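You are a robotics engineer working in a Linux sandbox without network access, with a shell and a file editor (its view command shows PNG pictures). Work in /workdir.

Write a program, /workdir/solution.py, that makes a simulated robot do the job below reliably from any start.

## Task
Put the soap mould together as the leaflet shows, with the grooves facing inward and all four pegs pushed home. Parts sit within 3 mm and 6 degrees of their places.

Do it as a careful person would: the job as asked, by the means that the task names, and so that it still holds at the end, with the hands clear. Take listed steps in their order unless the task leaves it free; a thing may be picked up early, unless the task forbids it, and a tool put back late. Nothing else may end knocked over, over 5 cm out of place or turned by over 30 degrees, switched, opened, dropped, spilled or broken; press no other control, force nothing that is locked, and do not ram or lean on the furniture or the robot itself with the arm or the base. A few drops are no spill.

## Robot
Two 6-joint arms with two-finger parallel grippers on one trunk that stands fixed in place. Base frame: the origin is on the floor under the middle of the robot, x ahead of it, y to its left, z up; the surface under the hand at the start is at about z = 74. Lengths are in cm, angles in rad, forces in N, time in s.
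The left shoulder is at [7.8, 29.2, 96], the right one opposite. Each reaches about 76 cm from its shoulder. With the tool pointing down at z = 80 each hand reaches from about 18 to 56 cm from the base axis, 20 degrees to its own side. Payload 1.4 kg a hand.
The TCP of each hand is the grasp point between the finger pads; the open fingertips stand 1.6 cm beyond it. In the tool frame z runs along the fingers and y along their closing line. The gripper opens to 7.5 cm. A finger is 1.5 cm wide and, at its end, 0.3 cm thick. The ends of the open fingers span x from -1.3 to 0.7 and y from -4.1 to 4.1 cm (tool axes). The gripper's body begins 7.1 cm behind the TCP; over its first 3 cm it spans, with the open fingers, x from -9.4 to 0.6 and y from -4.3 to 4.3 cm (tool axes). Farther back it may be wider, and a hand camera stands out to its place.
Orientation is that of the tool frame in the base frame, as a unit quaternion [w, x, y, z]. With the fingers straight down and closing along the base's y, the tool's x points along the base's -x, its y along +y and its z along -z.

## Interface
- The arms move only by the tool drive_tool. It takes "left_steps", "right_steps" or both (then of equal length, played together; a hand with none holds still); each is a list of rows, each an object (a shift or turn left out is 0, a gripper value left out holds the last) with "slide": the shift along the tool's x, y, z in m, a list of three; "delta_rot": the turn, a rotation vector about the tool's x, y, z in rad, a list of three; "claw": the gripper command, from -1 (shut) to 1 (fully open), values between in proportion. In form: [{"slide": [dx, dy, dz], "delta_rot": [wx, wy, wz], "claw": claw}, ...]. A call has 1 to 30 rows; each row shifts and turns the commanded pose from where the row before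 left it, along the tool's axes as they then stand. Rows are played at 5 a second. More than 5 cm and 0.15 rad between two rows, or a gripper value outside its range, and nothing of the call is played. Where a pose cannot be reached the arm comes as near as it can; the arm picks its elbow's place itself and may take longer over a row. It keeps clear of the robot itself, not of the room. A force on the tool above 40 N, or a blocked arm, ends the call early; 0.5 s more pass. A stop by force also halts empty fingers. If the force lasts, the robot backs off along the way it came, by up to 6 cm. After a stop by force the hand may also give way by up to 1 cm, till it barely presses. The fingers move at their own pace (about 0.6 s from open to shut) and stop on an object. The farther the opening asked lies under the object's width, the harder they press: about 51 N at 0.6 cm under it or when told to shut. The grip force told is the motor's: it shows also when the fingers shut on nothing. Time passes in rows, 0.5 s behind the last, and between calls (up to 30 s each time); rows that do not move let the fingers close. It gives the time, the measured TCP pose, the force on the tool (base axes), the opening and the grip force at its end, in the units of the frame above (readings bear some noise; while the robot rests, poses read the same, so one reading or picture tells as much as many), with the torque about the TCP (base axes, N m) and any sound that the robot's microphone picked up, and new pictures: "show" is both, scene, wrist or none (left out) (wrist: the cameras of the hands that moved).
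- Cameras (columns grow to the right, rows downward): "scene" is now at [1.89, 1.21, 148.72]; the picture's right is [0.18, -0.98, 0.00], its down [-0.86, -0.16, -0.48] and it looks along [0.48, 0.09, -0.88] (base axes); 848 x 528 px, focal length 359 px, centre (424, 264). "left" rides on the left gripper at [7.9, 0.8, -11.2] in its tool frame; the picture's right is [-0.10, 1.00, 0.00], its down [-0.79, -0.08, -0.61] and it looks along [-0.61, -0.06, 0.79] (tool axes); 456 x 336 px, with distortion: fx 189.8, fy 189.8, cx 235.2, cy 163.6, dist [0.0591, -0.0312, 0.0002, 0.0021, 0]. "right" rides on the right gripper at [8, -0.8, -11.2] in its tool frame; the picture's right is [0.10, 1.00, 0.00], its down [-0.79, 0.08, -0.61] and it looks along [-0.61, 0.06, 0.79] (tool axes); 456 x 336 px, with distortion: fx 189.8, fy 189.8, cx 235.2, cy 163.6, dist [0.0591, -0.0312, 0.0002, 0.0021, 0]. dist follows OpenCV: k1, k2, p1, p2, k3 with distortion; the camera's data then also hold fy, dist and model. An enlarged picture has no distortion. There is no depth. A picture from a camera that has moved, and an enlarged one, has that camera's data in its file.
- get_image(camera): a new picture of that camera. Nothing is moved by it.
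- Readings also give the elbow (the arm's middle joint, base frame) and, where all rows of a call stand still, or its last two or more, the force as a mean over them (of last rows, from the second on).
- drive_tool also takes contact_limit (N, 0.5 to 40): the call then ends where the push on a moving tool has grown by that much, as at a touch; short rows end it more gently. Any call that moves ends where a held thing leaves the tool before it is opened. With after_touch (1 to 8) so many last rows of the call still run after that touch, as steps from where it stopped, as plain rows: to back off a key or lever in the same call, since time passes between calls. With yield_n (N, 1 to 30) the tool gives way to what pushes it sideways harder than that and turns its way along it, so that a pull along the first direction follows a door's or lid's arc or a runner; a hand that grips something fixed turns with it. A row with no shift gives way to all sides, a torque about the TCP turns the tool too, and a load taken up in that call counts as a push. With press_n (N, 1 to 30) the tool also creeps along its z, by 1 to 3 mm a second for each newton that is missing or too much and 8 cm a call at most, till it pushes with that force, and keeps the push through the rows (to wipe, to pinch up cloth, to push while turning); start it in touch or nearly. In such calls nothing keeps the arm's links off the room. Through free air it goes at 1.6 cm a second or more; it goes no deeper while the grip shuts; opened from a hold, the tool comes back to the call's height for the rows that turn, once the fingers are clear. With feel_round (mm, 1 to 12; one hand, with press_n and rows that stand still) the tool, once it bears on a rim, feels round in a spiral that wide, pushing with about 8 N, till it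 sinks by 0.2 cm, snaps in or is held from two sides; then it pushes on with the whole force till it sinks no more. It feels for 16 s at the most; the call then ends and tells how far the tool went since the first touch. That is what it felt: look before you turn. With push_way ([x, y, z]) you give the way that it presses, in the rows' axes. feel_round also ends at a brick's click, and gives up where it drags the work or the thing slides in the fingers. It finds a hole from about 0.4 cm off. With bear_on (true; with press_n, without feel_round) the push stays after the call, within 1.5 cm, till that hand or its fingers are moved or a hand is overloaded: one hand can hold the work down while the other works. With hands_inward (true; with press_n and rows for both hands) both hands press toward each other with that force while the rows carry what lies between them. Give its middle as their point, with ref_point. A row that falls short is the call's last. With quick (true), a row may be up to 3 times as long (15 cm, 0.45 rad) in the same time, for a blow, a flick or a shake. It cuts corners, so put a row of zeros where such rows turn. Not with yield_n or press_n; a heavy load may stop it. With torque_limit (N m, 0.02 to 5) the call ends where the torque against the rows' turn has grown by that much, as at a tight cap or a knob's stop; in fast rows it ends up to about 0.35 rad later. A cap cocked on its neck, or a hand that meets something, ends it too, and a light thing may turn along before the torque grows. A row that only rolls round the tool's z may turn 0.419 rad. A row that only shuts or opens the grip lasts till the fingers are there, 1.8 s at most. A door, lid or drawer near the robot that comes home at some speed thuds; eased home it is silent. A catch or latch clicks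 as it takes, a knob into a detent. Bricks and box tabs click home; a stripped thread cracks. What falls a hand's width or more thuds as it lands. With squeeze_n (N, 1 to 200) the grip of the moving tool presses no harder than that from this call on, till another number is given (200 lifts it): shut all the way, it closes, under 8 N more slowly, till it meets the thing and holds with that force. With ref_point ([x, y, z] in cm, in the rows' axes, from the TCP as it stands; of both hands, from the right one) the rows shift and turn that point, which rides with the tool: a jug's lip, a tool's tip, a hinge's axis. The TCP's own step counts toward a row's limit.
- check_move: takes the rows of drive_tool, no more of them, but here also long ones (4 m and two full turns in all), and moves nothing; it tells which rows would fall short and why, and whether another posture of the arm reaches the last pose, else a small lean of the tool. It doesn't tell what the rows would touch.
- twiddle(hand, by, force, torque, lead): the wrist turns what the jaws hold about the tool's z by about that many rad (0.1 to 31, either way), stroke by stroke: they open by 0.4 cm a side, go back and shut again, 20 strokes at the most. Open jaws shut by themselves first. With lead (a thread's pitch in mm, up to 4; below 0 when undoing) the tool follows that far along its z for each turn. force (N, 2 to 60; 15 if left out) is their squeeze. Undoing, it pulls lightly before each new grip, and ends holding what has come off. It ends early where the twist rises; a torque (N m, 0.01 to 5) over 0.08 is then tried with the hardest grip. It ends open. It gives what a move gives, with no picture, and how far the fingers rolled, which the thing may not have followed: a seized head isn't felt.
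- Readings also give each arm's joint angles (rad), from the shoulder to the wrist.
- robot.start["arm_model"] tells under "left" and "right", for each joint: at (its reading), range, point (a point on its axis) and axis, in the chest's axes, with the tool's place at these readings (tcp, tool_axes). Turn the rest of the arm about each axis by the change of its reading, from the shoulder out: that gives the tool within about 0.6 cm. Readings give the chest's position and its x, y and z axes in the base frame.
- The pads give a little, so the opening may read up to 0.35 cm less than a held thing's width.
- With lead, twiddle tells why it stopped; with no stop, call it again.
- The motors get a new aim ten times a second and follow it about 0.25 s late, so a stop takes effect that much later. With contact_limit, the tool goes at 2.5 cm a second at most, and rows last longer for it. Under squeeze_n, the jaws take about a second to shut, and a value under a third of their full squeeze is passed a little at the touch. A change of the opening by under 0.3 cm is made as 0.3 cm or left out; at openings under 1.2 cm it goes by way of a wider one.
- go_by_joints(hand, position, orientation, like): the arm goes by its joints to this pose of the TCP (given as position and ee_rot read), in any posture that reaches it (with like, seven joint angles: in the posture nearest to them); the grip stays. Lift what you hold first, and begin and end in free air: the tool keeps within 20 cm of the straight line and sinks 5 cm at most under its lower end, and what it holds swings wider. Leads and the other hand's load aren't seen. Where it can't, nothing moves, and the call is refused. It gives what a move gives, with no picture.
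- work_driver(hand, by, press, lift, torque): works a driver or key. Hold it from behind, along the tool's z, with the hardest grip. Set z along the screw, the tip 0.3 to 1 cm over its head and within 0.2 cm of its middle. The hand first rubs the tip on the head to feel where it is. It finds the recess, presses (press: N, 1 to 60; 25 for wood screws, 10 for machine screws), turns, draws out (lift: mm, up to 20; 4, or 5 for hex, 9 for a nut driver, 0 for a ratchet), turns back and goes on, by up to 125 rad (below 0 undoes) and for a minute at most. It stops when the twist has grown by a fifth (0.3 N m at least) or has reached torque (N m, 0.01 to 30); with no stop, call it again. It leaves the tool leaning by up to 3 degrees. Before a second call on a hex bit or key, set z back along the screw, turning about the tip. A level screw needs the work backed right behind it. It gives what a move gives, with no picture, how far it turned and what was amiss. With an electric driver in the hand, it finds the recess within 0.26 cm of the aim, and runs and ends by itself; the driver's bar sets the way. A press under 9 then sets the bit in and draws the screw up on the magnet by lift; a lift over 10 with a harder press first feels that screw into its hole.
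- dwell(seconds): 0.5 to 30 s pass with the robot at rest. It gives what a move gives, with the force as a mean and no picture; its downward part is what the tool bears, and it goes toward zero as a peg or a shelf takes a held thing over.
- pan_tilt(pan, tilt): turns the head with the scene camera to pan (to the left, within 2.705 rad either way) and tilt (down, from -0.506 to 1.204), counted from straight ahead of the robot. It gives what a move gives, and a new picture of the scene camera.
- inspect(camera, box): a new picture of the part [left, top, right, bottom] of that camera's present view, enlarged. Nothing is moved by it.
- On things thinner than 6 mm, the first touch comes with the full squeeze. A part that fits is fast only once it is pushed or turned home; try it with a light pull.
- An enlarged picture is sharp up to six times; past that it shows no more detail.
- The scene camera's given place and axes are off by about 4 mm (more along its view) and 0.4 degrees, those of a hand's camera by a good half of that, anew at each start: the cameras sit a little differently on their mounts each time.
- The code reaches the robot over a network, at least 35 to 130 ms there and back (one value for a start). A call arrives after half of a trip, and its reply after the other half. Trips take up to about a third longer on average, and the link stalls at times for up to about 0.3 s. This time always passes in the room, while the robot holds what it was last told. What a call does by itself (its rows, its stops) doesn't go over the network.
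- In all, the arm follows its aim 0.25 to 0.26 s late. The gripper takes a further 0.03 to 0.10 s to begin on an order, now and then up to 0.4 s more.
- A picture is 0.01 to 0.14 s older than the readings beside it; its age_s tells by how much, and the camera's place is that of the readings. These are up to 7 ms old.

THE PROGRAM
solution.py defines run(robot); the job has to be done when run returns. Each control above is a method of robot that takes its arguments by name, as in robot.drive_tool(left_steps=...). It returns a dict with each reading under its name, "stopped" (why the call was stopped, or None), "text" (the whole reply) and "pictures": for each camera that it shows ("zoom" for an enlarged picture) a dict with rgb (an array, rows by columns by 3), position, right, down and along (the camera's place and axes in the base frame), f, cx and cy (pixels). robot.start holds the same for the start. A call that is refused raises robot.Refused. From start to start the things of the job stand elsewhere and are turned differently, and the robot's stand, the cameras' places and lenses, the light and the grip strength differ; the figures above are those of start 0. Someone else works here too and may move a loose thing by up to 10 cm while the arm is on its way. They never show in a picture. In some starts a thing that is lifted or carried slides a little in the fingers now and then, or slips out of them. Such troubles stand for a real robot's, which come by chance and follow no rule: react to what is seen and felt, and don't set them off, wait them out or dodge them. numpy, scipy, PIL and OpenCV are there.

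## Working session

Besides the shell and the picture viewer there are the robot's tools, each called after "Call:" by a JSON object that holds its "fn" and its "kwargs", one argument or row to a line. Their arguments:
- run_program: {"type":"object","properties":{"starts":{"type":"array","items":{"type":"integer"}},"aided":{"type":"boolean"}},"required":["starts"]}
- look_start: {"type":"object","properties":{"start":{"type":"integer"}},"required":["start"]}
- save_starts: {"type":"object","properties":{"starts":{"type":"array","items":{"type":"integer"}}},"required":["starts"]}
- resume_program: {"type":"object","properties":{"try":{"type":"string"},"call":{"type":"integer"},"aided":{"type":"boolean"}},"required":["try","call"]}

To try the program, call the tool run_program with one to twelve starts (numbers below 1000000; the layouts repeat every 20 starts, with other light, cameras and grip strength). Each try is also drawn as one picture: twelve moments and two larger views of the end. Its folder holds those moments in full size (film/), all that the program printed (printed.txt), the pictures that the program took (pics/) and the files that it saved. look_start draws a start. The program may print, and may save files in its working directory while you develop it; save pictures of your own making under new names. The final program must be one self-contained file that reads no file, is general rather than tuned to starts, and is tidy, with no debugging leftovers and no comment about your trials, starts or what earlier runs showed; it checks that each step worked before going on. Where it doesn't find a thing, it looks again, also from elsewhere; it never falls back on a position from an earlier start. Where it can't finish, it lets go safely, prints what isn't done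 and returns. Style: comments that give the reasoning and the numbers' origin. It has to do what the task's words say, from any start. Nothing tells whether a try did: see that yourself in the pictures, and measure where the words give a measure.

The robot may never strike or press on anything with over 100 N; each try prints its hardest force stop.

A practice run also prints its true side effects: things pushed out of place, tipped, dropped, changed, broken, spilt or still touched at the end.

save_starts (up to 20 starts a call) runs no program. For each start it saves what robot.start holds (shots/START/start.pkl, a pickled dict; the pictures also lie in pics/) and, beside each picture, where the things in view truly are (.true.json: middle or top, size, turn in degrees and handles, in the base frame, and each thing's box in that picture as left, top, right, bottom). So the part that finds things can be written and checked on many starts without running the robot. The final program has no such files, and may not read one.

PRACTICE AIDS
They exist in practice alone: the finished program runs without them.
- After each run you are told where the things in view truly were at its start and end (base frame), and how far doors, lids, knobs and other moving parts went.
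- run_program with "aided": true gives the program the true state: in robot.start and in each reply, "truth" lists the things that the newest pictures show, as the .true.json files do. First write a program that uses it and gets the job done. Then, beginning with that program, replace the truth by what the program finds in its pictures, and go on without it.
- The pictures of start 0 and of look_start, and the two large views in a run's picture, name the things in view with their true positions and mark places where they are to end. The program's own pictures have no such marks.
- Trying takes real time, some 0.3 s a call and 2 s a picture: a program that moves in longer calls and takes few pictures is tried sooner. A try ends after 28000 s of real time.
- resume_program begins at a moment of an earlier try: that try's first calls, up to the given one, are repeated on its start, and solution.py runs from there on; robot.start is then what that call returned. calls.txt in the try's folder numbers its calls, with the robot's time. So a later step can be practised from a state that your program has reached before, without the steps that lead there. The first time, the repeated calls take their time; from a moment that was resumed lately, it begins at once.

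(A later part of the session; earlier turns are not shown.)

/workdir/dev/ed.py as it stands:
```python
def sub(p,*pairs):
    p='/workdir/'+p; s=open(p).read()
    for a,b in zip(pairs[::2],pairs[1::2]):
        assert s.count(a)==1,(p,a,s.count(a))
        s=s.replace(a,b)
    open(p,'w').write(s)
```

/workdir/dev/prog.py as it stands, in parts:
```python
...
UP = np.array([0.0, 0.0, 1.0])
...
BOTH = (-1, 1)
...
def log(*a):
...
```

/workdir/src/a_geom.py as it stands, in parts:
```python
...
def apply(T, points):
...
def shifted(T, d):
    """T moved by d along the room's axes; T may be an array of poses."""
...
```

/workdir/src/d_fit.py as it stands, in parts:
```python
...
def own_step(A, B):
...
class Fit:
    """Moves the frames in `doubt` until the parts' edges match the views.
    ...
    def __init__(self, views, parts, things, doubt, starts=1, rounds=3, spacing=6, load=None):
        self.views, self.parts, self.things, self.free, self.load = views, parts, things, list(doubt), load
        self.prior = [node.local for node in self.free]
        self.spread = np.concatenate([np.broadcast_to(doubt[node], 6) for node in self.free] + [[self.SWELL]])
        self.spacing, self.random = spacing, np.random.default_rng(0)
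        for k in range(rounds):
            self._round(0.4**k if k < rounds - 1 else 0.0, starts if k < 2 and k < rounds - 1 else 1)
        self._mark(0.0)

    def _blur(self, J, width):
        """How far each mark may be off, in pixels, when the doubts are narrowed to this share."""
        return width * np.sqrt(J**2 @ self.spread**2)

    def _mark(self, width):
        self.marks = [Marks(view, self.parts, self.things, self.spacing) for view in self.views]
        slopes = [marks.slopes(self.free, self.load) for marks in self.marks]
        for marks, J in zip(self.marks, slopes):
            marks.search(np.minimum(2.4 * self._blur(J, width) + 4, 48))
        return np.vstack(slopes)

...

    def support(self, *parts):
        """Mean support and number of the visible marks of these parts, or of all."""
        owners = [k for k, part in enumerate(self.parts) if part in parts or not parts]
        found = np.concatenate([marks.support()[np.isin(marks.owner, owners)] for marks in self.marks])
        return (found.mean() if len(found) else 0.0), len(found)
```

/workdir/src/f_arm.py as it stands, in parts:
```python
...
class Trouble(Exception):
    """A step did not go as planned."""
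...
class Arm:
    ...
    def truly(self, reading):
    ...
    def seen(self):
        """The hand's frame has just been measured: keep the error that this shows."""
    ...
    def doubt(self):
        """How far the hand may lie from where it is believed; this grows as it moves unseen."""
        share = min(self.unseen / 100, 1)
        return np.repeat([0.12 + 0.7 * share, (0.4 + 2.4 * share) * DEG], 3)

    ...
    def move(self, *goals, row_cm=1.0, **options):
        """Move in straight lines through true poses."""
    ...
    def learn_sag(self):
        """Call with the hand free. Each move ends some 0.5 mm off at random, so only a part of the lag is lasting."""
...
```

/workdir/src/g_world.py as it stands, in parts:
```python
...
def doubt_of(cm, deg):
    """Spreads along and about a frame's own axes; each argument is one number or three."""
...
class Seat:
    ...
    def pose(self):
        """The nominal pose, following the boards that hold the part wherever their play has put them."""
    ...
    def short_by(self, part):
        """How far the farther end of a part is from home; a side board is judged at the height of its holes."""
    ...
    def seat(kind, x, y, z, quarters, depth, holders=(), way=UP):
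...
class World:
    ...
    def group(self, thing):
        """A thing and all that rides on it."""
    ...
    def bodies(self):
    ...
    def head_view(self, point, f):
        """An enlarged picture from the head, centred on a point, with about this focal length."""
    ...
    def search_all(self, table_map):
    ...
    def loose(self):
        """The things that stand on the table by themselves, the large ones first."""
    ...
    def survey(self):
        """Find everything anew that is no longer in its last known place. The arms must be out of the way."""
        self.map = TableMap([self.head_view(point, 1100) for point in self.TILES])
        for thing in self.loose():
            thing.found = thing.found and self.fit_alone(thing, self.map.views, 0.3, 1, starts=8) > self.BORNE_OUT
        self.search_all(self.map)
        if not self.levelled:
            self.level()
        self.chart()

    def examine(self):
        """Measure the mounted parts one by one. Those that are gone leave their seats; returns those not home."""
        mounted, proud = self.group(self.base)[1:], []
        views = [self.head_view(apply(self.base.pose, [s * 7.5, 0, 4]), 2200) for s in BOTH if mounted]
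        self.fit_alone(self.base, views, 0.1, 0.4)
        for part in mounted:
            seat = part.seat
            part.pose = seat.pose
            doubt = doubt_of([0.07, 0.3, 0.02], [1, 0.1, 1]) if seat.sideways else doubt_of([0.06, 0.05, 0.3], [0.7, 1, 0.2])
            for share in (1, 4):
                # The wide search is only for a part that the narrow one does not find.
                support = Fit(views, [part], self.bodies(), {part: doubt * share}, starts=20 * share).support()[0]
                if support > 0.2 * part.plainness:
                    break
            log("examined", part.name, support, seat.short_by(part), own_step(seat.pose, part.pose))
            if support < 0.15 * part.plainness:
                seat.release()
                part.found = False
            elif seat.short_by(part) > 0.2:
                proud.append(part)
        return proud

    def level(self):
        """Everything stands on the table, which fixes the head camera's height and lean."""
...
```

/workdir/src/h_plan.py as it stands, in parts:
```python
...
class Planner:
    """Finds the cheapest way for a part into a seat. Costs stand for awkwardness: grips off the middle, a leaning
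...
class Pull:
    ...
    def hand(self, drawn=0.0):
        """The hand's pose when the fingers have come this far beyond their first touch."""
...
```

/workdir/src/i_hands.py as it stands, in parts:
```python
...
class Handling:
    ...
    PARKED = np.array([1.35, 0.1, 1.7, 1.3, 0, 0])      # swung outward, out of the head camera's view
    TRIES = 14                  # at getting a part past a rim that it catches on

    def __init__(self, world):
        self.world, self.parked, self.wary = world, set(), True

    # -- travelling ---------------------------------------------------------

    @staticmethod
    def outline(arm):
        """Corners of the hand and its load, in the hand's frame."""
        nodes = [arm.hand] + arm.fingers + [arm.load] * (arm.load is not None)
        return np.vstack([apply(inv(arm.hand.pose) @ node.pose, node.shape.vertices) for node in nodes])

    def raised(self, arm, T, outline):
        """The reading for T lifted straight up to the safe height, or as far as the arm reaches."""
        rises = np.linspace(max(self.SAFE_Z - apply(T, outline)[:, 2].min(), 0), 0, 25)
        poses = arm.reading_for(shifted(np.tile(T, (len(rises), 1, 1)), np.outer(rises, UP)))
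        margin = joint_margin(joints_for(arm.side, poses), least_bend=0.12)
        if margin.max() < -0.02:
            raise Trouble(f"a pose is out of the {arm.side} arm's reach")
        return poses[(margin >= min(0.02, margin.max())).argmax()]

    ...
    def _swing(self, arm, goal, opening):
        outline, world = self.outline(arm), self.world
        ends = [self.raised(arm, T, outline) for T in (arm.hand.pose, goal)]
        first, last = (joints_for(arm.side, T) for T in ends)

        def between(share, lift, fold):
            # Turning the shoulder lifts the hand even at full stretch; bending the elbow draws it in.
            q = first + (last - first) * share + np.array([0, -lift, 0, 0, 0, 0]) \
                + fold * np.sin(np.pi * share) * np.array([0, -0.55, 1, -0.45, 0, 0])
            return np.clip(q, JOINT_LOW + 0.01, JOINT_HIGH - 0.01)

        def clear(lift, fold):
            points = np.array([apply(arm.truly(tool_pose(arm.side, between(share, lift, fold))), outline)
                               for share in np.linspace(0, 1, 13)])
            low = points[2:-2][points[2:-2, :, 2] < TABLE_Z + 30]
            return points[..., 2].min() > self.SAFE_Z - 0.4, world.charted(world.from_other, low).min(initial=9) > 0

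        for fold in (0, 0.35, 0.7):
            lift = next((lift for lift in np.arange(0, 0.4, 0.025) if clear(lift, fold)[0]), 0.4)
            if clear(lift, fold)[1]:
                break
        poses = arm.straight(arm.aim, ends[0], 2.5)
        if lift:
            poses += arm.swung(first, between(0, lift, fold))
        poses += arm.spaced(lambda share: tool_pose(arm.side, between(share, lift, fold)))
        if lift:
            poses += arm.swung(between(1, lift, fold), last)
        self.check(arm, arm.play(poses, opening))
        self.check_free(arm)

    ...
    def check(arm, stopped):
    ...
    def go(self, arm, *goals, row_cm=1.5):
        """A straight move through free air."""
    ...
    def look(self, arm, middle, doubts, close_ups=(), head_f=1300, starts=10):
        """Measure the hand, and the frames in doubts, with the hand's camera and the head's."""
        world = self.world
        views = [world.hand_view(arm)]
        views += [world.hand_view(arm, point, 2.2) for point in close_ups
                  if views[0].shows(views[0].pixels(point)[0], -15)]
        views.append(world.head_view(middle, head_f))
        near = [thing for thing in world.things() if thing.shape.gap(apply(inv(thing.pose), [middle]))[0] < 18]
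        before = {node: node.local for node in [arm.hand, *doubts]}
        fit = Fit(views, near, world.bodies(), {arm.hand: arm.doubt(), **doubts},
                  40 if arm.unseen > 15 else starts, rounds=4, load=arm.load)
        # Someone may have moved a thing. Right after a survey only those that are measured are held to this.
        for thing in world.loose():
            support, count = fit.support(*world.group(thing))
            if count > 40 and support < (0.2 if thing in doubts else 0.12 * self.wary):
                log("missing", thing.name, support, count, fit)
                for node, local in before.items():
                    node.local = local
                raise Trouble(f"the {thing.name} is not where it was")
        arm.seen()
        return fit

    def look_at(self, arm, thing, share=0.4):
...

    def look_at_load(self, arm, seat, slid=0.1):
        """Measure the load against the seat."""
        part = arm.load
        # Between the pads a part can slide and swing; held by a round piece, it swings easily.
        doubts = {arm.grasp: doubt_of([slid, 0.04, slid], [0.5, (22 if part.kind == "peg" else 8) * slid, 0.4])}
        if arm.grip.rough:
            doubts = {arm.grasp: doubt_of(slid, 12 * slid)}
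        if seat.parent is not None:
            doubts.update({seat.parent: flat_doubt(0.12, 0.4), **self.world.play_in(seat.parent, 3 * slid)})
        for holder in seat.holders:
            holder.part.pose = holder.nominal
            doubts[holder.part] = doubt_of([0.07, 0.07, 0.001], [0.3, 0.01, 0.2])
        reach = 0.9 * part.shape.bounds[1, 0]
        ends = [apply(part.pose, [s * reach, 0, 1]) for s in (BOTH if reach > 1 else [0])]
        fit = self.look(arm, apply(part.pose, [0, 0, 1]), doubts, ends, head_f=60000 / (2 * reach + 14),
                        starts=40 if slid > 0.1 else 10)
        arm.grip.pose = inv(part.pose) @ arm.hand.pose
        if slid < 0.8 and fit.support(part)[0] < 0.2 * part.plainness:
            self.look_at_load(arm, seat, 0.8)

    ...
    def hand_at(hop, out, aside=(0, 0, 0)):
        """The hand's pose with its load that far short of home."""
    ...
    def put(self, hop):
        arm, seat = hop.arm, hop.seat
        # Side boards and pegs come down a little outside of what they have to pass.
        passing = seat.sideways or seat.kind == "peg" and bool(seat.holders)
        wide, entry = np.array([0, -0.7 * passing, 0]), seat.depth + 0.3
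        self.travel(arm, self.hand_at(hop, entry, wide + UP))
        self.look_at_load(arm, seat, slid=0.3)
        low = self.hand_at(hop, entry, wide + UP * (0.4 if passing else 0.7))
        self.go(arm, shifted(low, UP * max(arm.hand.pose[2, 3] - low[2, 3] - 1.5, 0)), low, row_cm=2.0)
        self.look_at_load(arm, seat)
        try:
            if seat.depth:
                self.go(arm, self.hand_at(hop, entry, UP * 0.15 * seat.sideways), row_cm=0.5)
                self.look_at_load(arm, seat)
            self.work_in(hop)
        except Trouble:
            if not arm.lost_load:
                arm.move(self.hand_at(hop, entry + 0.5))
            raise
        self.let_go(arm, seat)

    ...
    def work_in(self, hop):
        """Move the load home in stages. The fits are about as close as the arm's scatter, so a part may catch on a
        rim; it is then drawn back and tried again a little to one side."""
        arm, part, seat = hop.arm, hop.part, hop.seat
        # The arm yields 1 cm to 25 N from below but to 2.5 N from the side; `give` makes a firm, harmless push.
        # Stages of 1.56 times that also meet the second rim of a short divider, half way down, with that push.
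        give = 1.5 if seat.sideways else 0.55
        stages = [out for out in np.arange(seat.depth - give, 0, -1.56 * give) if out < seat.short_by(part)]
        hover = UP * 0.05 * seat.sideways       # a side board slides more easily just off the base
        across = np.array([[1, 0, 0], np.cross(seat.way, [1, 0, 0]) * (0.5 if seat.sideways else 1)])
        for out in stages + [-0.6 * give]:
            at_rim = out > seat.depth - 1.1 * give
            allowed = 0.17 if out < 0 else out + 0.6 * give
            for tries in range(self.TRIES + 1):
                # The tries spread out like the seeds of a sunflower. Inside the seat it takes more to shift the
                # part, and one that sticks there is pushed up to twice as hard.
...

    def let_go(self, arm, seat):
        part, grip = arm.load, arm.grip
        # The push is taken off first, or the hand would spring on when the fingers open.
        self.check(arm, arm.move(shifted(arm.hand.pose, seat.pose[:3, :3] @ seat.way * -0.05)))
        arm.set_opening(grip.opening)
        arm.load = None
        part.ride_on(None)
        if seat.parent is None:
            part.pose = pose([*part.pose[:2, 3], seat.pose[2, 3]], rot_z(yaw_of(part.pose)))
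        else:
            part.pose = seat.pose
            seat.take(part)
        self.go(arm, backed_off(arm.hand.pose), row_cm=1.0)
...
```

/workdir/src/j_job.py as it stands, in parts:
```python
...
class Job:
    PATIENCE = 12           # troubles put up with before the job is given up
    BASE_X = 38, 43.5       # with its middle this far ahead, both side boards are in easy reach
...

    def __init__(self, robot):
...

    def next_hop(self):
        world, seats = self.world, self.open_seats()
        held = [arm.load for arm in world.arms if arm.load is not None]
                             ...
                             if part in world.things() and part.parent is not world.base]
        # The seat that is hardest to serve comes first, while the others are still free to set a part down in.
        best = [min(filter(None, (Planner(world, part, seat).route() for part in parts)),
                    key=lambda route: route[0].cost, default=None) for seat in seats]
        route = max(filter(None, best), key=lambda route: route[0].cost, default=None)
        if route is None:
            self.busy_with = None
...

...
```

```bash
cd /workdir && grep -E "look (5[3-7]) " runs/017_start23/log.txt | cut -c1-170; grep -E "look (39|4[0-5]) " runs/017_start21/log.txt | cut -c1-170; python - <<'E'
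import cv2,numpy as np
def f(r,n):
    im=cv2.imread(f'runs/{r}/look{n:03d}.jpg'); return np.hstack([im[:336,:456],cv2.resize(im[:528,460:1308],(540,336),interpolation=cv2.INTER_AREA)])
cv2.imwrite('tmp/a.png',np.vstack([f('017_start23',54),f('017_start21',42),f('017_start22',58)]))
E
```

```text
 389    look 53 l un 1 sup 0.35 0.34 0.43 low 0.27 hand [ 0.03  0.01  0.00 | 0.0  0.1 -0.1] grasp [ 0.01  0.00  0.03 |-0.3  0.1  0.1] 0.39
 394    look 54 l un 2 sup 0.23 0.31 0.44 low 0.23 hand [ 0.03  0.01 -0.01 |-0.1 -0.0  0.1] grasp [-0.02 -0.01 -0.03 | 0.1  0.0 -0.1] 0.41
 399    look 55 l un 3 sup 0.24 0.32 0.46 low 0.26 hand [ 0.08  0.11  0.03 |-0.3 -0.1 -0.1] grasp [ 0.01  0.01  0.00 |-0.1  0.2  0.0] 0.40
 405    look 56 l un 4 sup 0.29 0.49 low 0.31 hand [-0.20 -0.18 -0.00 | 0.4 -0.0  0.2] base [-0.00  0.01  0.00 |-0.0 -0.0 -0.0] 0.39
 424    look 57 r un 189 sup 0.54 0.60 low 0.52 hand [-0.24  0.31  0.13 |-0.1  0.6 -0.2] peg block [ 0.00 -0.00  0.00 |-0.0 -0.0  0.0] 0.62
 338    look 39 l un 61 sup 0.39 0.32 0.58 low 0.39 hand [ 0.25 -0.03  0.12 |-0.2  0.9  0.0] grasp [-0.07  0.02  0.05 |-0.1  0.4  0.5] 0.48
 343    look 40 l un 9 sup 0.27 0.26 0.49 low 0.28 hand [ 0.04  0.00 -0.05 | 0.2  0.2  0.2] grasp [-0.01  0.04 -0.06 |-0.3 -0.1 -0.2] 0.45
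 347    look 41 l un 1 sup 0.27 0.25 0.45 low 0.32 hand [ 0.22  0.07  0.00 |-0.1  0.0 -0.3] grasp [ 0.03  0.02 -0.03 |-0.2  0.0  0.2] 0.37
 352    look 42 l un 2 sup 0.21 0.28 0.46 low 0.23 hand [ 0.02  0.01  0.02 | 0.0 -0.1  0.0] grasp [-0.08 -0.02  0.01 |-0.1  0.0 -0.0] 0.39
 359    look 43 l un 3 sup 0.25 0.32 0.47 low 0.24 hand [ 0.03  0.06 -0.01 |-0.1 -0.1 -0.0] grasp [ 0.06  0.01 -0.04 |-0.2  0.2 -0.1] 0.39
 365    look 44 l un 3 sup 0.25 0.50 low 0.27 hand [-0.23 -0.16  0.08 | 0.2 -0.0  0.2] base [-0.01  0.00  0.00 |-0.0 -0.0 -0.0] 0.44
 385    look 45 r un 146 sup 0.54 0.57 low 0.38 hand [ 0.49  1.07 -0.66 |-1.9  0.8  0.7] peg block [-0.01  0.02 -0.00 |-0.0 -0.0 -0.0] 0.63
```

View /workdir/tmp/a.png

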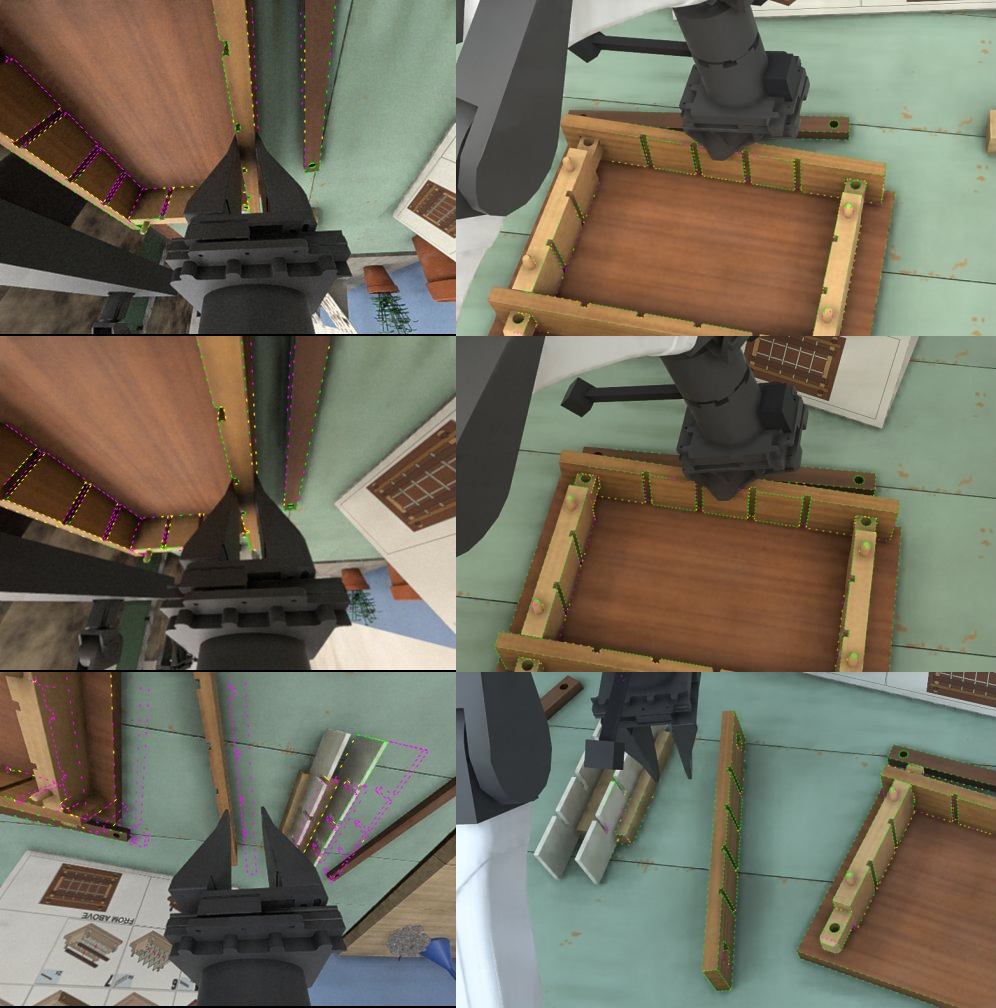

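```bash
cd /workdir && python - <<'E'
import sys; sys.path.insert(0,'dev')
from ed import sub
sub('src/f_arm.py',"0.12 + 0.7 * share","0.12 + 0.85 * share")
sub('src/g_world.py',
'''        if not self.levelled:
            self.level()
''','''        if not self.levelled:
            self.level()
            self.search_all(self.map)
''',
'''        views = [self.head_view(apply(self.base.pose, [s * 7.5, 0, 4]), 2200) for s in BOTH if mounted]
''','''        views = [self.head_view(apply(self.base.pose, [s * 7.5, t * 5.5, 5]), 2200)
                 for s, t in itertools.product(BOTH, BOTH) if mounted]
''',
'''                support = Fit(views, [part], self.bodies(), {part: doubt * share}, starts=20 * share).support()[0]
''','''                support, count = Fit(views, [part], self.bodies(), {part: doubt * share}, starts=20 * share).support()
''',
'''log("examined", part.name, support, ''','''log("examined", part.name, support, count, ''',
"            if support < 0.15 * part.plainness:\n","            if support < 0.15 * part.plainness and count > 10:\n")
sub('src/i_hands.py',
'''    def raised(self, arm, T, outline):
        """The reading for T lifted straight up to the safe height, or as far as the arm reaches."""
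        rises = np.linspace(max(self.SAFE_Z - apply(T, outline)[:, 2].min(), 0), 0, 25)
''','''    @staticmethod
    def raised(arm, T, rise):
        """The reading for T lifted straight up by so much, or as far as the arm reaches."""
        rises = np.linspace(max(rise, 0), 0, 25)
''',
"self.raised(arm, T, outline) for T","self.raised(arm, T, self.SAFE_Z - apply(T, outline)[:, 2].min()) for T",
'''        self.go(arm, shifted(low, UP * max(arm.hand.pose[2, 3] - low[2, 3] - 1.5, 0)), low, row_cm=2.0)
''','''        self.go(arm, arm.truly(self.raised(arm, low, arm.hand.pose[2, 3] - low[2, 3] - 1.5)), low, row_cm=2.0)
''',
'''        before = {node: node.local for node in [arm.hand, *doubts]}
        fit = Fit(views, near, world.bodies(), {arm.hand: arm.doubt(), **doubts},
                  40 if arm.unseen > 15 else starts, rounds=4, load=arm.load)
        # Someone may have moved a thing. Right after a survey only those that are measured are held to this.
        for thing in world.loose():
            support, count = fit.support(*world.group(thing))
            if count > 40 and support < (0.2 if thing in doubts else 0.12 * self.wary):
                log("missing", thing.name, support, count, fit)
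                for node, local in before.items():
                    node.local = local
                raise Trouble(f"the {thing.name} is not where it was")
        arm.seen()
        return fit
''','''        far, fits = arm.unseen > 15, []
        for width, starts in ((1, 40 if far else starts), (1.6, 120), (2.5, 120)):
            # A right match has a support of 0.2 to 0.6 in the hand's view, a match with the wrong edges about 0.1.
            fits.append(Fit(views, near or [world.base], world.bodies(), {arm.hand: arm.doubt() * width, **doubts},
                            starts, rounds=4, load=arm.load))
            fits[-1].undo()
            if fits[-1].support(view=0)[0] > (0.3 if far else 0.17):
                break
            log("weak", *fits[-1].support(view=0))
        fit = max(fits, key=lambda fit: fit.support(view=0)[0] - 0.02 * fits.index(fit))
        # Someone may have moved a thing. Right after a survey only those that are measured are held to this.
        for thing in world.loose():
            support, count = fit.support(*world.group(thing))
            if count > 40 and support < (0.2 if thing in doubts else 0.12 * self.wary):
                log("missing", thing.name, support, count, fit)
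                raise Trouble(f"the {thing.name} is not where it was")
        support, count = fit.support(view=0)
        if count > 40 and support < 0.15:
            log("lost", support, count, fit)
            raise Trouble(f"the {arm.side} hand's camera does not show what it should")
        fit.redo()
        arm.seen()
        return fit
''',
'''    def look_at_load(self, arm, seat, slid=0.1):
        """Measure the load against the seat."""
        part = arm.load
        # Between the pads a part can slide and swing; held by a round piece, it swings easily.
        doubts = {arm.grasp: doubt_of([slid, 0.04, slid], [0.5, (22 if part.kind == "peg" else 8) * slid, 0.4])}
        if arm.grip.rough:
            doubts = {arm.grasp: doubt_of(slid, 12 * slid)}
''','''    def look_at_load(self, arm, seat, slid=0.1, swung=0.8):
        """Measure the load against the seat. Since the last look it may have slid (cm) and swung (degrees) between
        the pads; held by a round piece, it swings more easily."""
        part = arm.load
        doubts = {arm.grasp: doubt_of([slid, 0.04, slid], [0.5, swung * (2.5 if part.kind == "peg" else 1), 0.4])}
        if arm.grip.rough:
            doubts = {arm.grasp: doubt_of(slid, 1.5 * swung)}
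''',
"starts=40 if slid > 0.1 else 10)","starts=40 if swung > 1 else 10)",
"self.look_at_load(arm, seat, 0.8)","self.look_at_load(arm, seat, 0.8, 7)",
"self.look_at_load(arm, seat, slid=0.3)","self.look_at_load(arm, seat, 0.3, 3)",
)
sub('src/d_fit.py',
'''        self._mark(0.0)

''','''        self._mark(0.0)
        self.result = [node.local for node in self.free]

    def undo(self):
        for node, local in zip(self.free, self.prior):
            node.local = local

    def redo(self):
        for node, local in zip(self.free, self.result):
            node.local = local

''',
'''    def support(self, *parts):
        """Mean support and number of the visible marks of these parts, or of all."""
        owners = [k for k, part in enumerate(self.parts) if part in parts or not parts]
        found = np.concatenate([marks.support()[np.isin(marks.owner, owners)] for marks in self.marks])
''','''    def support(self, *parts, view=None):
        """Mean support and number of the visible marks of these parts, or of all; in one view, or in all."""
        owners = [k for k, part in enumerate(self.parts) if part in parts or not parts]
        found = np.concatenate([marks.support()[np.isin(marks.owner, owners)]
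                                for k, marks in enumerate(self.marks) if view in (k, None)])
''')
s=open('src/i_hands.py').read()
a=s.index("        stages = [out for out in np.arange"); b=s.index("    def let_go(")
s=s[:a]+'''        stages = [*np.arange(seat.depth - give, 0, -1.56 * give), -0.6 * give]
        hover = UP * 0.05 * seat.sideways       # a side board slides more easily just off the base
        across = np.array([[1, 0, 0], np.cross(seat.way, [1, 0, 0]) * (0.5 if seat.sideways else 1)])
        stage, failures = sum(out > max(seat.short_by(part), 0) for out in stages), collections.Counter()
        again = False
        while stage < len(stages):
            out, tries, at_rim = stages[stage], failures[stage], stage == 0 and seat.depth > 0
            if tries > self.TRIES:
                raise Trouble(f"the {part.name} does not go into its seat")
            # The tries spread out like the seeds of a sunflower. Inside the seat it takes more to shift the part,
            # and one that sticks there is pushed up to twice as hard.
            radius = (0.045 if at_rim else 0.13) * np.sqrt(max(tries - 1, 0))
            aside = hover + radius * np.array([np.cos(2.4 * tries), np.sin(2.4 * tries)]) @ across
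            harder = 0 if at_rim else give * min(tries / 3, 1)
            if again:
                back = min(np.inf if at_rim else seat.short_by(part) + 0.6 * give, seat.depth + 0.3)
                self.check(arm, arm.move(self.hand_at(hop, back, aside), row_cm=give))
                if at_rim:
                    arm.learn_sag()
            self.check(arm, arm.move(self.hand_at(hop, out - harder, aside), row_cm=0.6 * give))
            # Caught at one end, a part swings between the pads under some 5 N, and the hand hardly lags.
            allowed = 0.17 if out < 0 else out + 0.6 * give
            if out < 0 or stage < 2 or seat.short_by(part) > allowed - 0.1:
                self.look_at_load(arm, seat, 0.15, 3)
            log("stage", out, "try", tries, "short", seat.short_by(part), own_step(self.hand_at(hop, out), arm.hand.pose), arm.force)
            again = seat.short_by(part) > allowed
            if again and seat.short_by(part) > stages[0] + 0.5 * give:
                stage = 0
            failures[stage] += again
            stage += not again

'''+s[b:]
open('src/i_hands.py','w').write(s)
E
python dev/replay.py 017_start22 58 && cat tmp/log.txt | cut -c1-170;  python dev/replay.py 017_start21 42 && cat tmp/log.txt | cut -c1-170
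```

```text
side board 2 [ 0.01 -0.01 -0.00 |-0.0  0.0  0.0] [  0.57 328.  ]
0.3s
   0    look 1 l un 230 sup 0.54 0.55 low 0.39 hand [-0.10  2.76 -0.23 |-1.9 -3.3 -1.8] side board 2 [ 0.01 -0.01 -0.00 |-0.0  0.0  0.0] 0.57
grasp [-0.08 -0.02  0.01 |-0.1  0.0 -0.0] [  0.38 383.  ]
base [-0.01  0.02  0.00 |-0.0 -0.0  0.1] [ 0.31 99.  ]
end board 1 [ 0.02  0.01  0.00 |-0.0 -0.0  0.0] [  0.38 251.  ]
end board 2 [ 0.00 -0.05  0.00 |-0.0  0.0  0.1] [  0.46 182.  ]
0.4s
   0    look 1 l un 2 sup 0.21 0.27 0.46 low 0.23 hand [ 0.02  0.01  0.02 | 0.0 -0.1  0.0] grasp [-0.08 -0.02  0.01 |-0.1  0.0 -0.0] 0.38
```

```bash
cd /workdir && python - <<'E'
import sys; sys.path.insert(0,'dev')
from ed import sub
sub('src/j_job.py',
'''        # The seat that is hardest to serve comes first, while the others are still free to set a part down in.
        best = [min(filter(None, (Planner(world, part, seat).route() for part in parts)),
                    key=lambda route: route[0].cost, default=None) for seat in seats]
        route = max(filter(None, best), key=lambda route: route[0].cost, default=None)
''','''        route = self.best_route(parts, seats, 0.4) or self.best_route(parts, seats, 0.15)
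''',
'''    def next_hop(self):
''','''    def best_route(self, parts, seats, margin):
        """The seat that is hardest to serve comes first, while the others are still free to set a part down in."""
        best = [min(filter(None, (Planner(self.world, part, seat, margin).route() for part in parts)),
                    key=lambda route: route[0].cost, default=None) for seat in seats]
        return max(filter(None, best), key=lambda route: route[0].cost, default=None)

    def next_hop(self):
''')
E
sed -i 's/PATIENCE = 12 /PATIENCE = 5 /' src/j_job.py; python dev/build.py - && rm -rf runs/00[3-9]_start0/pre* && df -h /workdir | tail -1; du -sh runs/017_start22
```

```text
/dev/vda        252G  4.3G   77G   6% /
292M	runs/017_start22
```

Call:
{"fn": "run_program", "kwargs": {
  "starts": [25,26,27,28,29,30,31,32]
}}

```text
start 25: the program ran to its end; ended at 566 s after 729 calls; force stops 0; side effects: none; picture: runs/018_start25/film.png
truly, at the start (base frame, cm): soap mould base middle [40.2, 14.3, 74.9], turned -86.0 degrees; mould end board middle [38.2, -6.6, 77.6], turned -89.0 degrees; mould side board middle [44.1, 35.3, 76.5], turned -1.0 degrees; long divider middle [37.5, 48.6, 77.1], turned -10.0 degrees; top batten middle [58.7, 11.2, 74.6], turned -86.0 degrees; mould end board middle [34.9, -11.2, 77.6], turned -91.0 degrees; mould side board middle [38.9, 40.3, 76.5], turned 3.0 degrees; long divider middle [38.2, 52.8, 77.1], turned -10.0 degrees; top batten middle [45.5, 63.5, 74.6], turned -16.0 degrees; short divider middle [33.8, -21.3, 77.1], turned -69.0 degrees; mould peg middle [62.7, -12.3, 78.2], turned -116.0 degrees; short divider middle [35.1, -24.7, 77.1], turned -69.0 degrees; mould peg middle [61.0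, -15.6, 78.2], turned -116.0 degrees; short divider middle [36.4, -28.2, 77.1], turned -69.0 degrees; mould peg middle [59.4, -19.0, 78.2], turned -116.0 degrees; short divider middle [37.7, -31.6, 77.1], turned -69.0 degrees
truly, at the end (base frame, cm): soap mould base middle [40.2, 14.3, 74.9], turned -86.0 degrees; mould end board middle [39.3, 27.1, 78.8], turned 94.0 degrees; mould side board middle [48.3, 14.9, 78.3], turned -86.0 degrees; long divider middle [37.7, 14.1, 78.3], turned -86.0 degrees; top batten middle [58.7, 11.2, 74.6], turned -86.0 degrees; mould end board middle [41.2, 1.4, 78.8], turned -86.0 degrees; mould side board middle [32.1, 13.8, 78.3], turned 94.0 degrees; long divider middle [42.8, 14.5, 78.3], turned -86.0 degrees; top batten middle [45.5, 63.5, 74.6], turned -16.0 degrees; short divider middle [33.8, -21.3, 77.1], turned -69.0 degrees; mould peg middle [31.9, 0.7, 79.5], turned -146.0 degrees; short divider middle [35.1, -24.7, 77.1], turned -69.0 degrees; mould peg middle [50.4, 2.1, 79.5], turned -101.0 degrees; short divider middle [36.4, -28.2, 77.1], turned -69.0 degrees; mould peg middle [30.0, 26.5, 79.5], turned -41.0 degrees; short divider middle [37.7, -31.6, 77.1], turned -69.0 degrees
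Trouble: the long divider 1 is not home
Trouble: the long divider 1 is not home
Trouble: the long divider 1 is not home
Trouble: the long divider 1 is not home
Trouble: the long divider 1 is not home
Trouble: the long divider 1 is not home
Not done: long divider at (0, -3), short divider at (-7, 0), short divider at (-2, 0), short divider at (2, 0), short divider at (7, 0), batten at (0, -5), batten at (0, 5)

start 26: the program ran to its end; ended at 1332 s after 1533 calls; force stops 0; side effects: none; picture: runs/018_start26/film.png
truly, at the start (base frame, cm): soap mould base middle [48.2, 6.2, 74.9], turned -94.0 degrees; mould end board middle [57.0, -14.5, 77.6], turned -95.0 degrees; mould side board middle [49.6, 27.2, 76.5], turned -3.0 degrees; long divider middle [51.0, 37.5, 77.1], turned 6.0 degrees; top batten middle [65.2, 7.9, 74.6], turned -85.0 degrees; mould end board middle [52.5, -19.7, 77.6], turned -92.0 degrees; mould side board middle [50.5, 31.5, 76.5], turned 0.0 degrees; long divider middle [50.5, 41.7, 77.1], turned 6.0 degrees; top batten middle [51.7, 54.2, 74.6], turned 29.0 degrees; short divider middle [44.3, -30.4, 77.1], turned -110.0 degrees; mould peg middle [58.4, -31.4, 78.2], turned -96.0 degrees; short divider middle [43.0, -33.9, 77.1], turned -110.0 degrees; mould peg middle [58.1, -35.1, 78.2], turned -96.0 degrees; short divider middle [41.8, -37.4, 77.1], turned -110.0 degrees; mould peg middle [57.7, -38.8, 78.2], turned -96.0 degrees; short divider middle [40.5, -40.8, 77.1], turned -110.0 degrees
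truly, at the end (base frame, cm): soap mould base middle [43.9, 6.2, 74.9], turned -92.0 degrees; mould end board middle [43.4, -6.6, 78.8], turned -92.0 degrees; mould side board middle [52.1, 6.0, 78.3], turned -92.0 degrees; long divider middle [46.5, 6.2, 78.3], turned -92.0 degrees; top batten middle [70.2, 4.7, 74.6], turned -83.0 degrees; mould end board middle [44.4, 19.2, 78.8], turned 88.0 degrees; mould side board middle [35.7, 6.6, 78.3], turned 88.0 degrees; long divider middle [41.4, 6.4, 78.3], turned -92.0 degrees; top batten middle [51.7, 54.2, 74.6], turned 29.0 degrees; short divider middle [44.3, -30.4, 77.1], turned -110.0 degrees; mould peg middle [34.1, -6.3, 79.5], turned -6.0 degrees; short divider middle [43.1, -33.8, 77.1], turned -110.0 degrees; mould peg middle [53.7, 18.8, 79.5], turned 103.0 degrees; short divider middle [40.7, -40.8, 77.1], turned -110.0 degrees; mould peg middle [52.8, -7.0, 79.5], turned -75.0 degrees; short divider middle [44.2, 13.7, 78.3], turned -92.0 degrees
Trouble: the batten 2 is not where it was
Trouble: the short divider 2 does not go into its seat
Trouble: the short divider 2 does not go into its seat
Trouble: the short divider 2 does not go into its seat
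Trouble: the short divider 2 does not go into its seat
Trouble: the short divider 2 does not go into its seat
Not done: short divider at (-7, 0), short divider at (-2, 0), short divider at (2, 0), batten at (0, -5), batten at (0, 5)

start 27: the program ran to its end; ended at 1093 s after 1392 calls; force stops 0; side effects: none; picture: runs/018_start27/film.png
truly, at the start (base frame, cm): soap mould base middle [38.4, 7.2, 74.9], turned -89.0 degrees; mould end board middle [31.4, -15.2, 77.6], turned -102.0 degrees; mould side board middle [38.7, 57.4, 76.5], turned -177.0 degrees; long divider middle [40.5, 39.2, 77.1], turned 1.0 degrees; top batten middle [58.1, -1.8, 74.6], turned 98.0 degrees; mould end board middle [38.8, -22.0, 77.6], turned -88.0 degrees; mould side board middle [65.0, 28.5, 76.5], turned -174.0 degrees; long divider middle [40.4, 43.4, 77.1], turned 1.0 degrees; top batten middle [40.2, 50.1, 74.6], turned 4.0 degrees; short divider middle [37.0, -28.3, 77.1], turned -100.0 degrees; mould peg middle [51.8, -30.7, 78.2], turned -76.0 degrees; short divider middle [36.4, -32.0, 77.1], turned -100.0 degrees; mould peg middle [52.7, -34.3, 78.2], turned -76.0 degrees; short divider middle [35.7, -35.6, 77.1], turned -100.0 degrees; mould peg middle [53.6, -37.9, 78.2], turned -76.0 degrees; short divider middle [35.1, -39.3, 77.1], turned -100.0 degrees
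truly, at the end (base frame, cm): soap mould base middle [39.1, 7.5, 74.9], turned -88.0 degrees; mould end board middle [38.7, 20.4, 78.8], turned 92.0 degrees; mould side board middle [47.4, 7.9, 78.3], turned -88.0 degrees; long divider middle [37.2, 7.3, 80.8], turned -86.0 degrees; top batten middle [58.1, -1.8, 74.6], turned 98.0 degrees; mould end board middle [39.6, -5.4, 78.8], turned -88.0 degrees; mould side board middle [31.0, 7.3, 78.3], turned 92.0 degrees; long divider middle [41.7, 7.7, 78.3], turned -88.0 degrees; top batten middle [40.2, 50.1, 74.6], turned 4.0 degrees; short divider middle [37.0, -28.3, 77.1], turned -100.0 degrees; mould peg middle [30.3, -5.6, 79.5], turned 107.0 degrees; short divider middle [36.4, -32.0, 77.1], turned -100.0 degrees; mould peg middle [48.1, 20.7, 79.5], turned 107.0 degrees; short divider middle [35.7, -35.6, 77.1], turned -100.0 degrees; mould peg middle [48.9, -5.1, 79.5], turned -13.0 degrees; short divider middle [34.9, -39.3, 77.1], turned -100.0 degrees
Trouble: the short divider 1 does not go into its seat
Trouble: the short divider 1 does not go into its seat
Trouble: the short divider 1 does not go into its seat
Trouble: the right arm stopped: right hand out of reach, approached as far as the arm can
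Trouble: the short divider 1 does not go into its seat
Trouble: the short divider 1 does not go into its seat
Not done: short divider at (-7, 0), short divider at (-2, 0), short divider at (2, 0), short divider at (7, 0), batten at (0, -5), batten at (0, 5)

start 28: the program ran to its end; ended at 577 s after 637 calls; force stops 1, the hardest at 41 N; side effects: sm peg3 on the floor; picture: runs/018_start28/film.png
truly, at the start (base frame, cm): soap mould base middle [43.3, 9.7, 74.9], turned -92.0 degrees; mould end board middle [43.3, -11.9, 77.6], turned -90.0 degrees; mould side board middle [46.0, 32.1, 76.5], turned 4.0 degrees; long divider middle [52.8, 43.1, 77.1], turned -3.0 degrees; top batten middle [62.6, 8.8, 74.6], turned -101.0 degrees; mould end board middle [46.4, -15.9, 77.6], turned -91.0 degrees; mould side board middle [44.8, 37.7, 76.5], turned -1.0 degrees; long divider middle [53.0, 47.3, 77.1], turned -3.0 degrees; top batten middle [49.4, 53.5, 74.6], turned 175.0 degrees; short divider middle [41.8, -24.1, 77.1], turned -86.0 degrees; mould peg middle [59.8, -25.2, 78.2], turned -112.0 degrees; short divider middle [42.0, -27.8, 77.1], turned -86.0 degrees; mould peg middle [58.4, -28.7, 78.2], turned -112.0 degrees; short divider middle [42.3, -31.5, 77.1], turned -86.0 degrees; mould peg middle [57.1, -32.1, 78.2], turned -112.0 degrees; short divider middle [42.6, -35.1, 77.1], turned -86.0 degrees
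truly, at the end (base frame, cm): soap mould base middle [40.7, 9.5, 74.9], turned -92.0 degrees; mould end board middle [41.0, 22.4, 78.8], turned 89.0 degrees; mould side board middle [48.8, 9.4, 78.3], turned -92.0 degrees; long divider middle [52.8, 43.1, 77.1], turned -3.0 degrees; top batten middle [55.7, 9.8, 74.6], turned -95.0 degrees; mould end board middle [40.3, -3.4, 78.8], turned -92.0 degrees; mould side board middle [32.5, 9.8, 78.3], turned 88.0 degrees; long divider middle [53.0, 47.3, 77.1], turned -3.0 degrees; top batten middle [49.4, 53.5, 74.6], turned 175.0 degrees; short divider middle [41.8, -24.1, 77.1], turned -86.0 degrees; mould peg middle [59.8, -25.2, 78.2], turned -112.0 degrees; short divider middle [42.0, -27.8, 77.1], turned -86.0 degrees; mould peg middle [58.4, -28.7, 78.2], turned -112.0 degrees; short divider middle [42.3, -31.5, 77.1], turned -86.0 degrees; mould peg middle [57.1, -32.1, 78.2], turned -112.0 degrees; short divider middle [42.6, -35.1, 77.1], turned -86.0 degrees
Trouble: the end board 2 is no longer in the right hand
Trouble: the end board 2 is no longer in the right hand
Trouble: the left arm stopped: stopped in row 11 (left hand): the force on the tool passed its limit at 41 N (the readings are from after the stop); the commanded pose is now the measured one
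Trouble: the fingers closed to 0.0 cm on the peg 1
Trouble: the fingers closed to 0.0 cm on the peg 1
Trouble: the fingers closed to 0.0 cm on the peg 1
Not done: peg at (-13, -9), peg at (-13, 9), peg at (13, -9), peg at (13, 9), long divider at (0, -3), long divider at (0, 3), short divider at (-7, 0), short divider at (-2, 0), short divider at (2, 0), short divider at (7, 0), batten at (0, -5), batten at (0, 5)

start 29: the program ran to its end; ended at 918 s after 1072 calls; force stops 0; side effects: none; picture: runs/018_start29/film.png
truly, at the start (base frame, cm): soap mould base middle [43.0, 15.3, 74.9], turned -89.0 degrees; mould end board middle [45.0, -5.7, 77.6], turned -90.0 degrees; mould side board middle [43.3, 36.0, 76.5], turned 5.0 degrees; long divider middle [47.9, 48.6, 77.1], turned -15.0 degrees; top batten middle [59.6, 17.0, 74.6], turned -97.0 degrees; mould end board middle [57.6, -10.3, 77.6], turned -95.0 degrees; mould side board middle [45.5, 41.5, 76.5], turned 0.0 degrees; long divider middle [49.0, 52.7, 77.1], turned -15.0 degrees; top batten middle [50.2, 67.3, 74.6], turned 0.0 degrees; short divider middle [34.9, -12.9, 77.1], turned -87.0 degrees; mould peg middle [60.8, -16.8, 78.2], turned -94.0 degrees; short divider middle [35.1, -16.6, 77.1], turned -87.0 degrees; mould peg middle [60.6, -20.5, 78.2], turned -94.0 degrees; short divider middle [35.2, -20.3, 77.1], turned -87.0 degrees; mould peg middle [60.3, -24.2, 78.2], turned -94.0 degrees; short divider middle [35.4, -24.0, 77.1], turned -87.0 degrees
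truly, at the end (base frame, cm): soap mould base middle [43.1, 15.3, 74.9], turned -89.0 degrees; mould end board middle [42.9, 28.2, 78.8], turned 91.0 degrees; mould side board middle [35.0, 15.1, 78.3], turned 91.0 degrees; long divider middle [40.6, 15.3, 78.3], turned -89.0 degrees; top batten middle [59.6, 17.0, 74.6], turned -97.0 degrees; mould end board middle [43.4, 2.5, 78.8], turned -89.0 degrees; mould side board middle [51.3, 15.6, 78.3], turned -89.0 degrees; long divider middle [45.7, 15.4, 78.3], turned -89.0 degrees; top batten middle [48.2, 15.4, 81.4], turned -89.0 degrees; short divider middle [43.0, 22.7, 78.3], turned -89.0 degrees; mould peg middle [34.1, 2.2, 79.5], turned -118.0 degrees; short divider middle [43.1, 17.8, 78.3], turned -89.0 degrees; mould peg middle [52.7, 2.7, 79.5], turned -88.0 degrees; short divider middle [43.3, 12.9, 78.3], turned -88.0 degrees; mould peg middle [52.2, 28.4, 79.5], turned 46.0 degrees; short divider middle [43.4, 8.0, 78.3], turned -88.0 degrees
Trouble: the short divider 2 does not go into its seat
Trouble: the left hand's camera does not show what it should
Trouble: the left arm stopped: left hand out of reach, approached as far as the arm can
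Trouble: a pose is out of the left arm's reach
Trouble: a pose is out of the left arm's reach
Trouble: a pose is out of the left arm's reach
Not done: batten at (0, -5)

start 30: the program ran to its end; ended at 95 s after 63 calls; force stops 0; side effects: none; picture: runs/018_start30/film.png
truly, at the start (base frame, cm): soap mould base middle [40.2, 10.8, 74.9], turned -92.0 degrees; mould end board middle [54.8, -11.1, 77.6], turned -87.0 degrees; mould side board middle [42.5, 33.2, 76.5], turned 1.0 degrees; long divider middle [49.3, 45.4, 77.1], turned 3.0 degrees; top batten middle [59.1, 12.3, 74.6], turned -91.0 degrees; mould end board middle [41.3, -16.9, 77.6], turned -90.0 degrees; mould side board middle [44.4, 39.2, 76.5], turned 0.0 degrees; long divider middle [49.1, 49.6, 77.1], turned 3.0 degrees; top batten middle [55.2, 61.8, 74.6], turned -173.0 degrees; short divider middle [42.5, -23.4, 77.1], turned -88.0 degrees; mould peg middle [61.2, -16.8, 78.2], turned -72.0 degrees; short divider middle [42.6, -27.1, 77.1], turned -88.0 degrees; mould peg middle [62.4, -20.3, 78.2], turned -72.0 degrees; short divider middle [42.7, -30.8, 77.1], turned -88.0 degrees; mould peg middle [63.6, -23.8, 78.2], turned -72.0 degrees; short divider middle [42.8, -34.5, 77.1], turned -88.0 degrees
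truly, at the end (base frame, cm): soap mould base middle [40.2, 10.8, 74.9], turned -92.0 degrees; mould end board middle [54.8, -11.1, 77.6], turned -87.0 degrees; mould side board middle [42.5, 33.2, 76.5], turned 1.0 degrees; long divider middle [49.3, 45.4, 77.1], turned 3.0 degrees; top batten middle [59.1, 12.3, 74.6], turned -91.0 degrees; mould end board middle [41.3, -16.9, 77.6], turned -90.0 degrees; mould side board middle [44.4, 39.2, 76.5], turned 0.0 degrees; long divider middle [49.1, 49.6, 77.1], turned 3.0 degrees; top batten middle [55.2, 61.8, 74.6], turned -173.0 degrees; short divider middle [42.5, -23.4, 77.1], turned -88.0 degrees; mould peg middle [61.2, -16.8, 78.2], turned -72.0 degrees; short divider middle [42.6, -27.1, 77.1], turned -88.0 degrees; mould peg middle [62.4, -20.3, 78.2], turned -72.0 degrees; short divider middle [42.7, -30.8, 77.1], turned -88.0 degrees; mould peg middle [63.6, -23.8, 78.2], turned -72.0 degrees; short divider middle [42.8, -34.5, 77.1], turned -88.0 degrees
Trouble: the left hand's camera does not show what it should
Trouble: the left hand's camera does not show what it should
Trouble: the left hand's camera does not show what it should
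Trouble: the left hand's camera does not show what it should
Trouble: the left hand's camera does not show what it should
Trouble: the left hand's camera does not show what it should
Not done: end board at (-13, 0), end board at (13, 0), side board at (0, -8), side board at (0, 8), peg at (-13, -9), peg at (-13, 9), peg at (13, -9), peg at (13, 9), long divider at (0, -3), long divider at (0, 3), short divider at (-7, 0), short divider at (-2, 0), short divider at (2, 0), short divider at (7, 0), batten at (0, -5), batten at (0, 5)

start 31: the program ran to its end; ended at 877 s after 1024 calls; force stops 0; side effects: none; picture: runs/018_start31/film.png
truly, at the start (base frame, cm): soap mould base middle [48.1, 24.7, 74.9], turned -92.0 degrees; mould end board middle [70.6, 17.1, 77.6], turned 175.0 degrees; mould side board middle [51.8, 47.1, 76.5], turned -175.0 degrees; long divider middle [44.9, 57.8, 77.1], turned -1.0 degrees; top batten middle [64.9, 13.0, 74.6], turned 94.0 degrees; mould end board middle [45.8, 1.9, 77.6], turned -98.0 degrees; mould side board middle [50.1, 52.5, 76.5], turned 1.0 degrees; long divider middle [45.0, 62.0, 77.1], turned -1.0 degrees; top batten middle [49.0, 74.1, 74.6], turned -23.0 degrees; short divider middle [44.6, -10.3, 77.1], turned -103.0 degrees; mould peg middle [60.5, -5.2, 78.2], turned -102.0 degrees; short divider middle [43.7, -13.9, 77.1], turned -103.0 degrees; mould peg middle [59.7, -8.8, 78.2], turned -102.0 degrees; short divider middle [42.9, -17.5, 77.1], turned -103.0 degrees; mould peg middle [58.9, -12.5, 78.2], turned -102.0 degrees; short divider middle [42.0, -21.1, 77.1], turned -103.0 degrees
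truly, at the end (base frame, cm): soap mould base middle [43.1, 25.3, 74.9], turned -93.0 degrees; mould end board middle [42.4, 12.5, 78.8], turned -93.0 degrees; mould side board middle [35.0, 25.8, 78.3], turned 87.0 degrees; long divider middle [45.7, 25.2, 78.3], turned -93.0 degrees; top batten middle [38.0, 25.6, 81.4], turned 86.0 degrees; mould end board middle [43.9, 38.2, 78.8], turned 87.0 degrees; mould side board middle [51.3, 24.9, 78.3], turned -93.0 degrees; long divider middle [40.7, 25.5, 78.3], turned -93.0 degrees; top batten middle [48.3, 25.1, 81.4], turned -93.0 degrees; short divider middle [42.8, 18.0, 78.3], turned -93.0 degrees; mould peg middle [34.6, 38.7, 79.5], turned -78.0 degrees; short divider middle [43.1, 22.9, 78.3], turned -93.0 degrees; mould peg middle [53.1, 37.7, 79.5], turned -108.0 degrees; short divider middle [43.4, 27.7, 78.3], turned -93.0 degrees; mould peg middle [33.1, 13.1, 79.5], turned -18.0 degrees; short divider middle [43.7, 32.7, 78.3], turned -94.0 degrees
Trouble: the batten 1 is not where it should have slid to

start 32: the program ran to its end; ended at 461 s after 277 calls; force stops 0; side effects: none; picture: runs/018_start32/film.png
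truly, at the start (base frame, cm): soap mould base middle [45.5, 6.9, 74.9], turned -87.0 degrees; mould end board middle [56.8, -16.6, 77.6], turned 94.0 degrees; mould side board middle [48.2, 27.2, 76.5], turned 179.0 degrees; long divider middle [45.1, 36.2, 77.1], turned 6.0 degrees; top batten middle [64.0, 8.1, 74.6], turned -77.0 degrees; mould end board middle [50.0, -20.9, 77.6], turned -90.0 degrees; mould side board middle [51.0, 31.1, 76.5], turned 0.0 degrees; long divider middle [44.7, 40.4, 77.1], turned 6.0 degrees; top batten middle [49.2, 57.6, 74.6], turned -141.0 degrees; short divider middle [45.1, -31.5, 77.1], turned -123.0 degrees; mould peg middle [68.2, -23.7, 78.2], turned -105.0 degrees; short divider middle [43.1, -34.6, 77.1], turned -123.0 degrees; mould peg middle [67.3, -27.3, 78.2], turned -105.0 degrees; short divider middle [41.1, -37.7, 77.1], turned -123.0 degrees; mould peg middle [66.3, -30.8, 78.2], turned -105.0 degrees; short divider middle [39.1, -40.8, 77.1], turned -123.0 degrees
truly, at the end (base frame, cm): soap mould base middle [42.8, 6.4, 74.9], turned -86.0 degrees; mould end board middle [56.3, -12.3, 75.6], turned 96.0 degrees; mould side board middle [48.2, 27.2, 76.5], turned 179.0 degrees; long divider middle [45.1, 36.2, 77.1], turned 6.0 degrees; top batten middle [64.0, 8.1, 74.6], turned -77.0 degrees; mould end board middle [43.7, -6.4, 78.8], turned -86.0 degrees; mould side board middle [51.0, 31.1, 76.5], turned 0.0 degrees; long divider middle [44.7, 40.4, 77.1], turned 6.0 degrees; top batten middle [49.2, 57.6, 74.6], turned -141.0 degrees; short divider middle [45.1, -31.5, 77.1], turned -123.0 degrees; mould peg middle [68.2, -23.7, 78.2], turned -105.0 degrees; short divider middle [43.1, -34.6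, 77.1], turned -123.0 degrees; mould peg middle [67.3, -27.3, 78.2], turned -105.0 degrees; short divider middle [41.1, -37.7, 77.1], turned -123.0 degrees; mould peg middle [66.3, -30.8, 78.2], turned -105.0 degrees; short divider middle [39.1, -40.8, 77.1], turned -123.0 degrees
Trouble: the end board 2 is no longer in the right hand
Trouble: no end board can be brought to its place
Trouble: no end board can be brought to its place
Trouble: no end board can be brought to its place
Trouble: no end board can be brought to its place
Trouble: no end board can be brought to its place
Not done: end board at (-13, 0), side board at (0, -8), side board at (0, 8), peg at (-13, -9), peg at (-13, 9), peg at (13, -9), peg at (13, 9), long divider at (0, -3), long divider at (0, 3), short divider at (-7, 0), short divider at (-2, 0), short divider at (2, 0), short divider at (7, 0), batten at (0, -5), batten at (0, 5)
```

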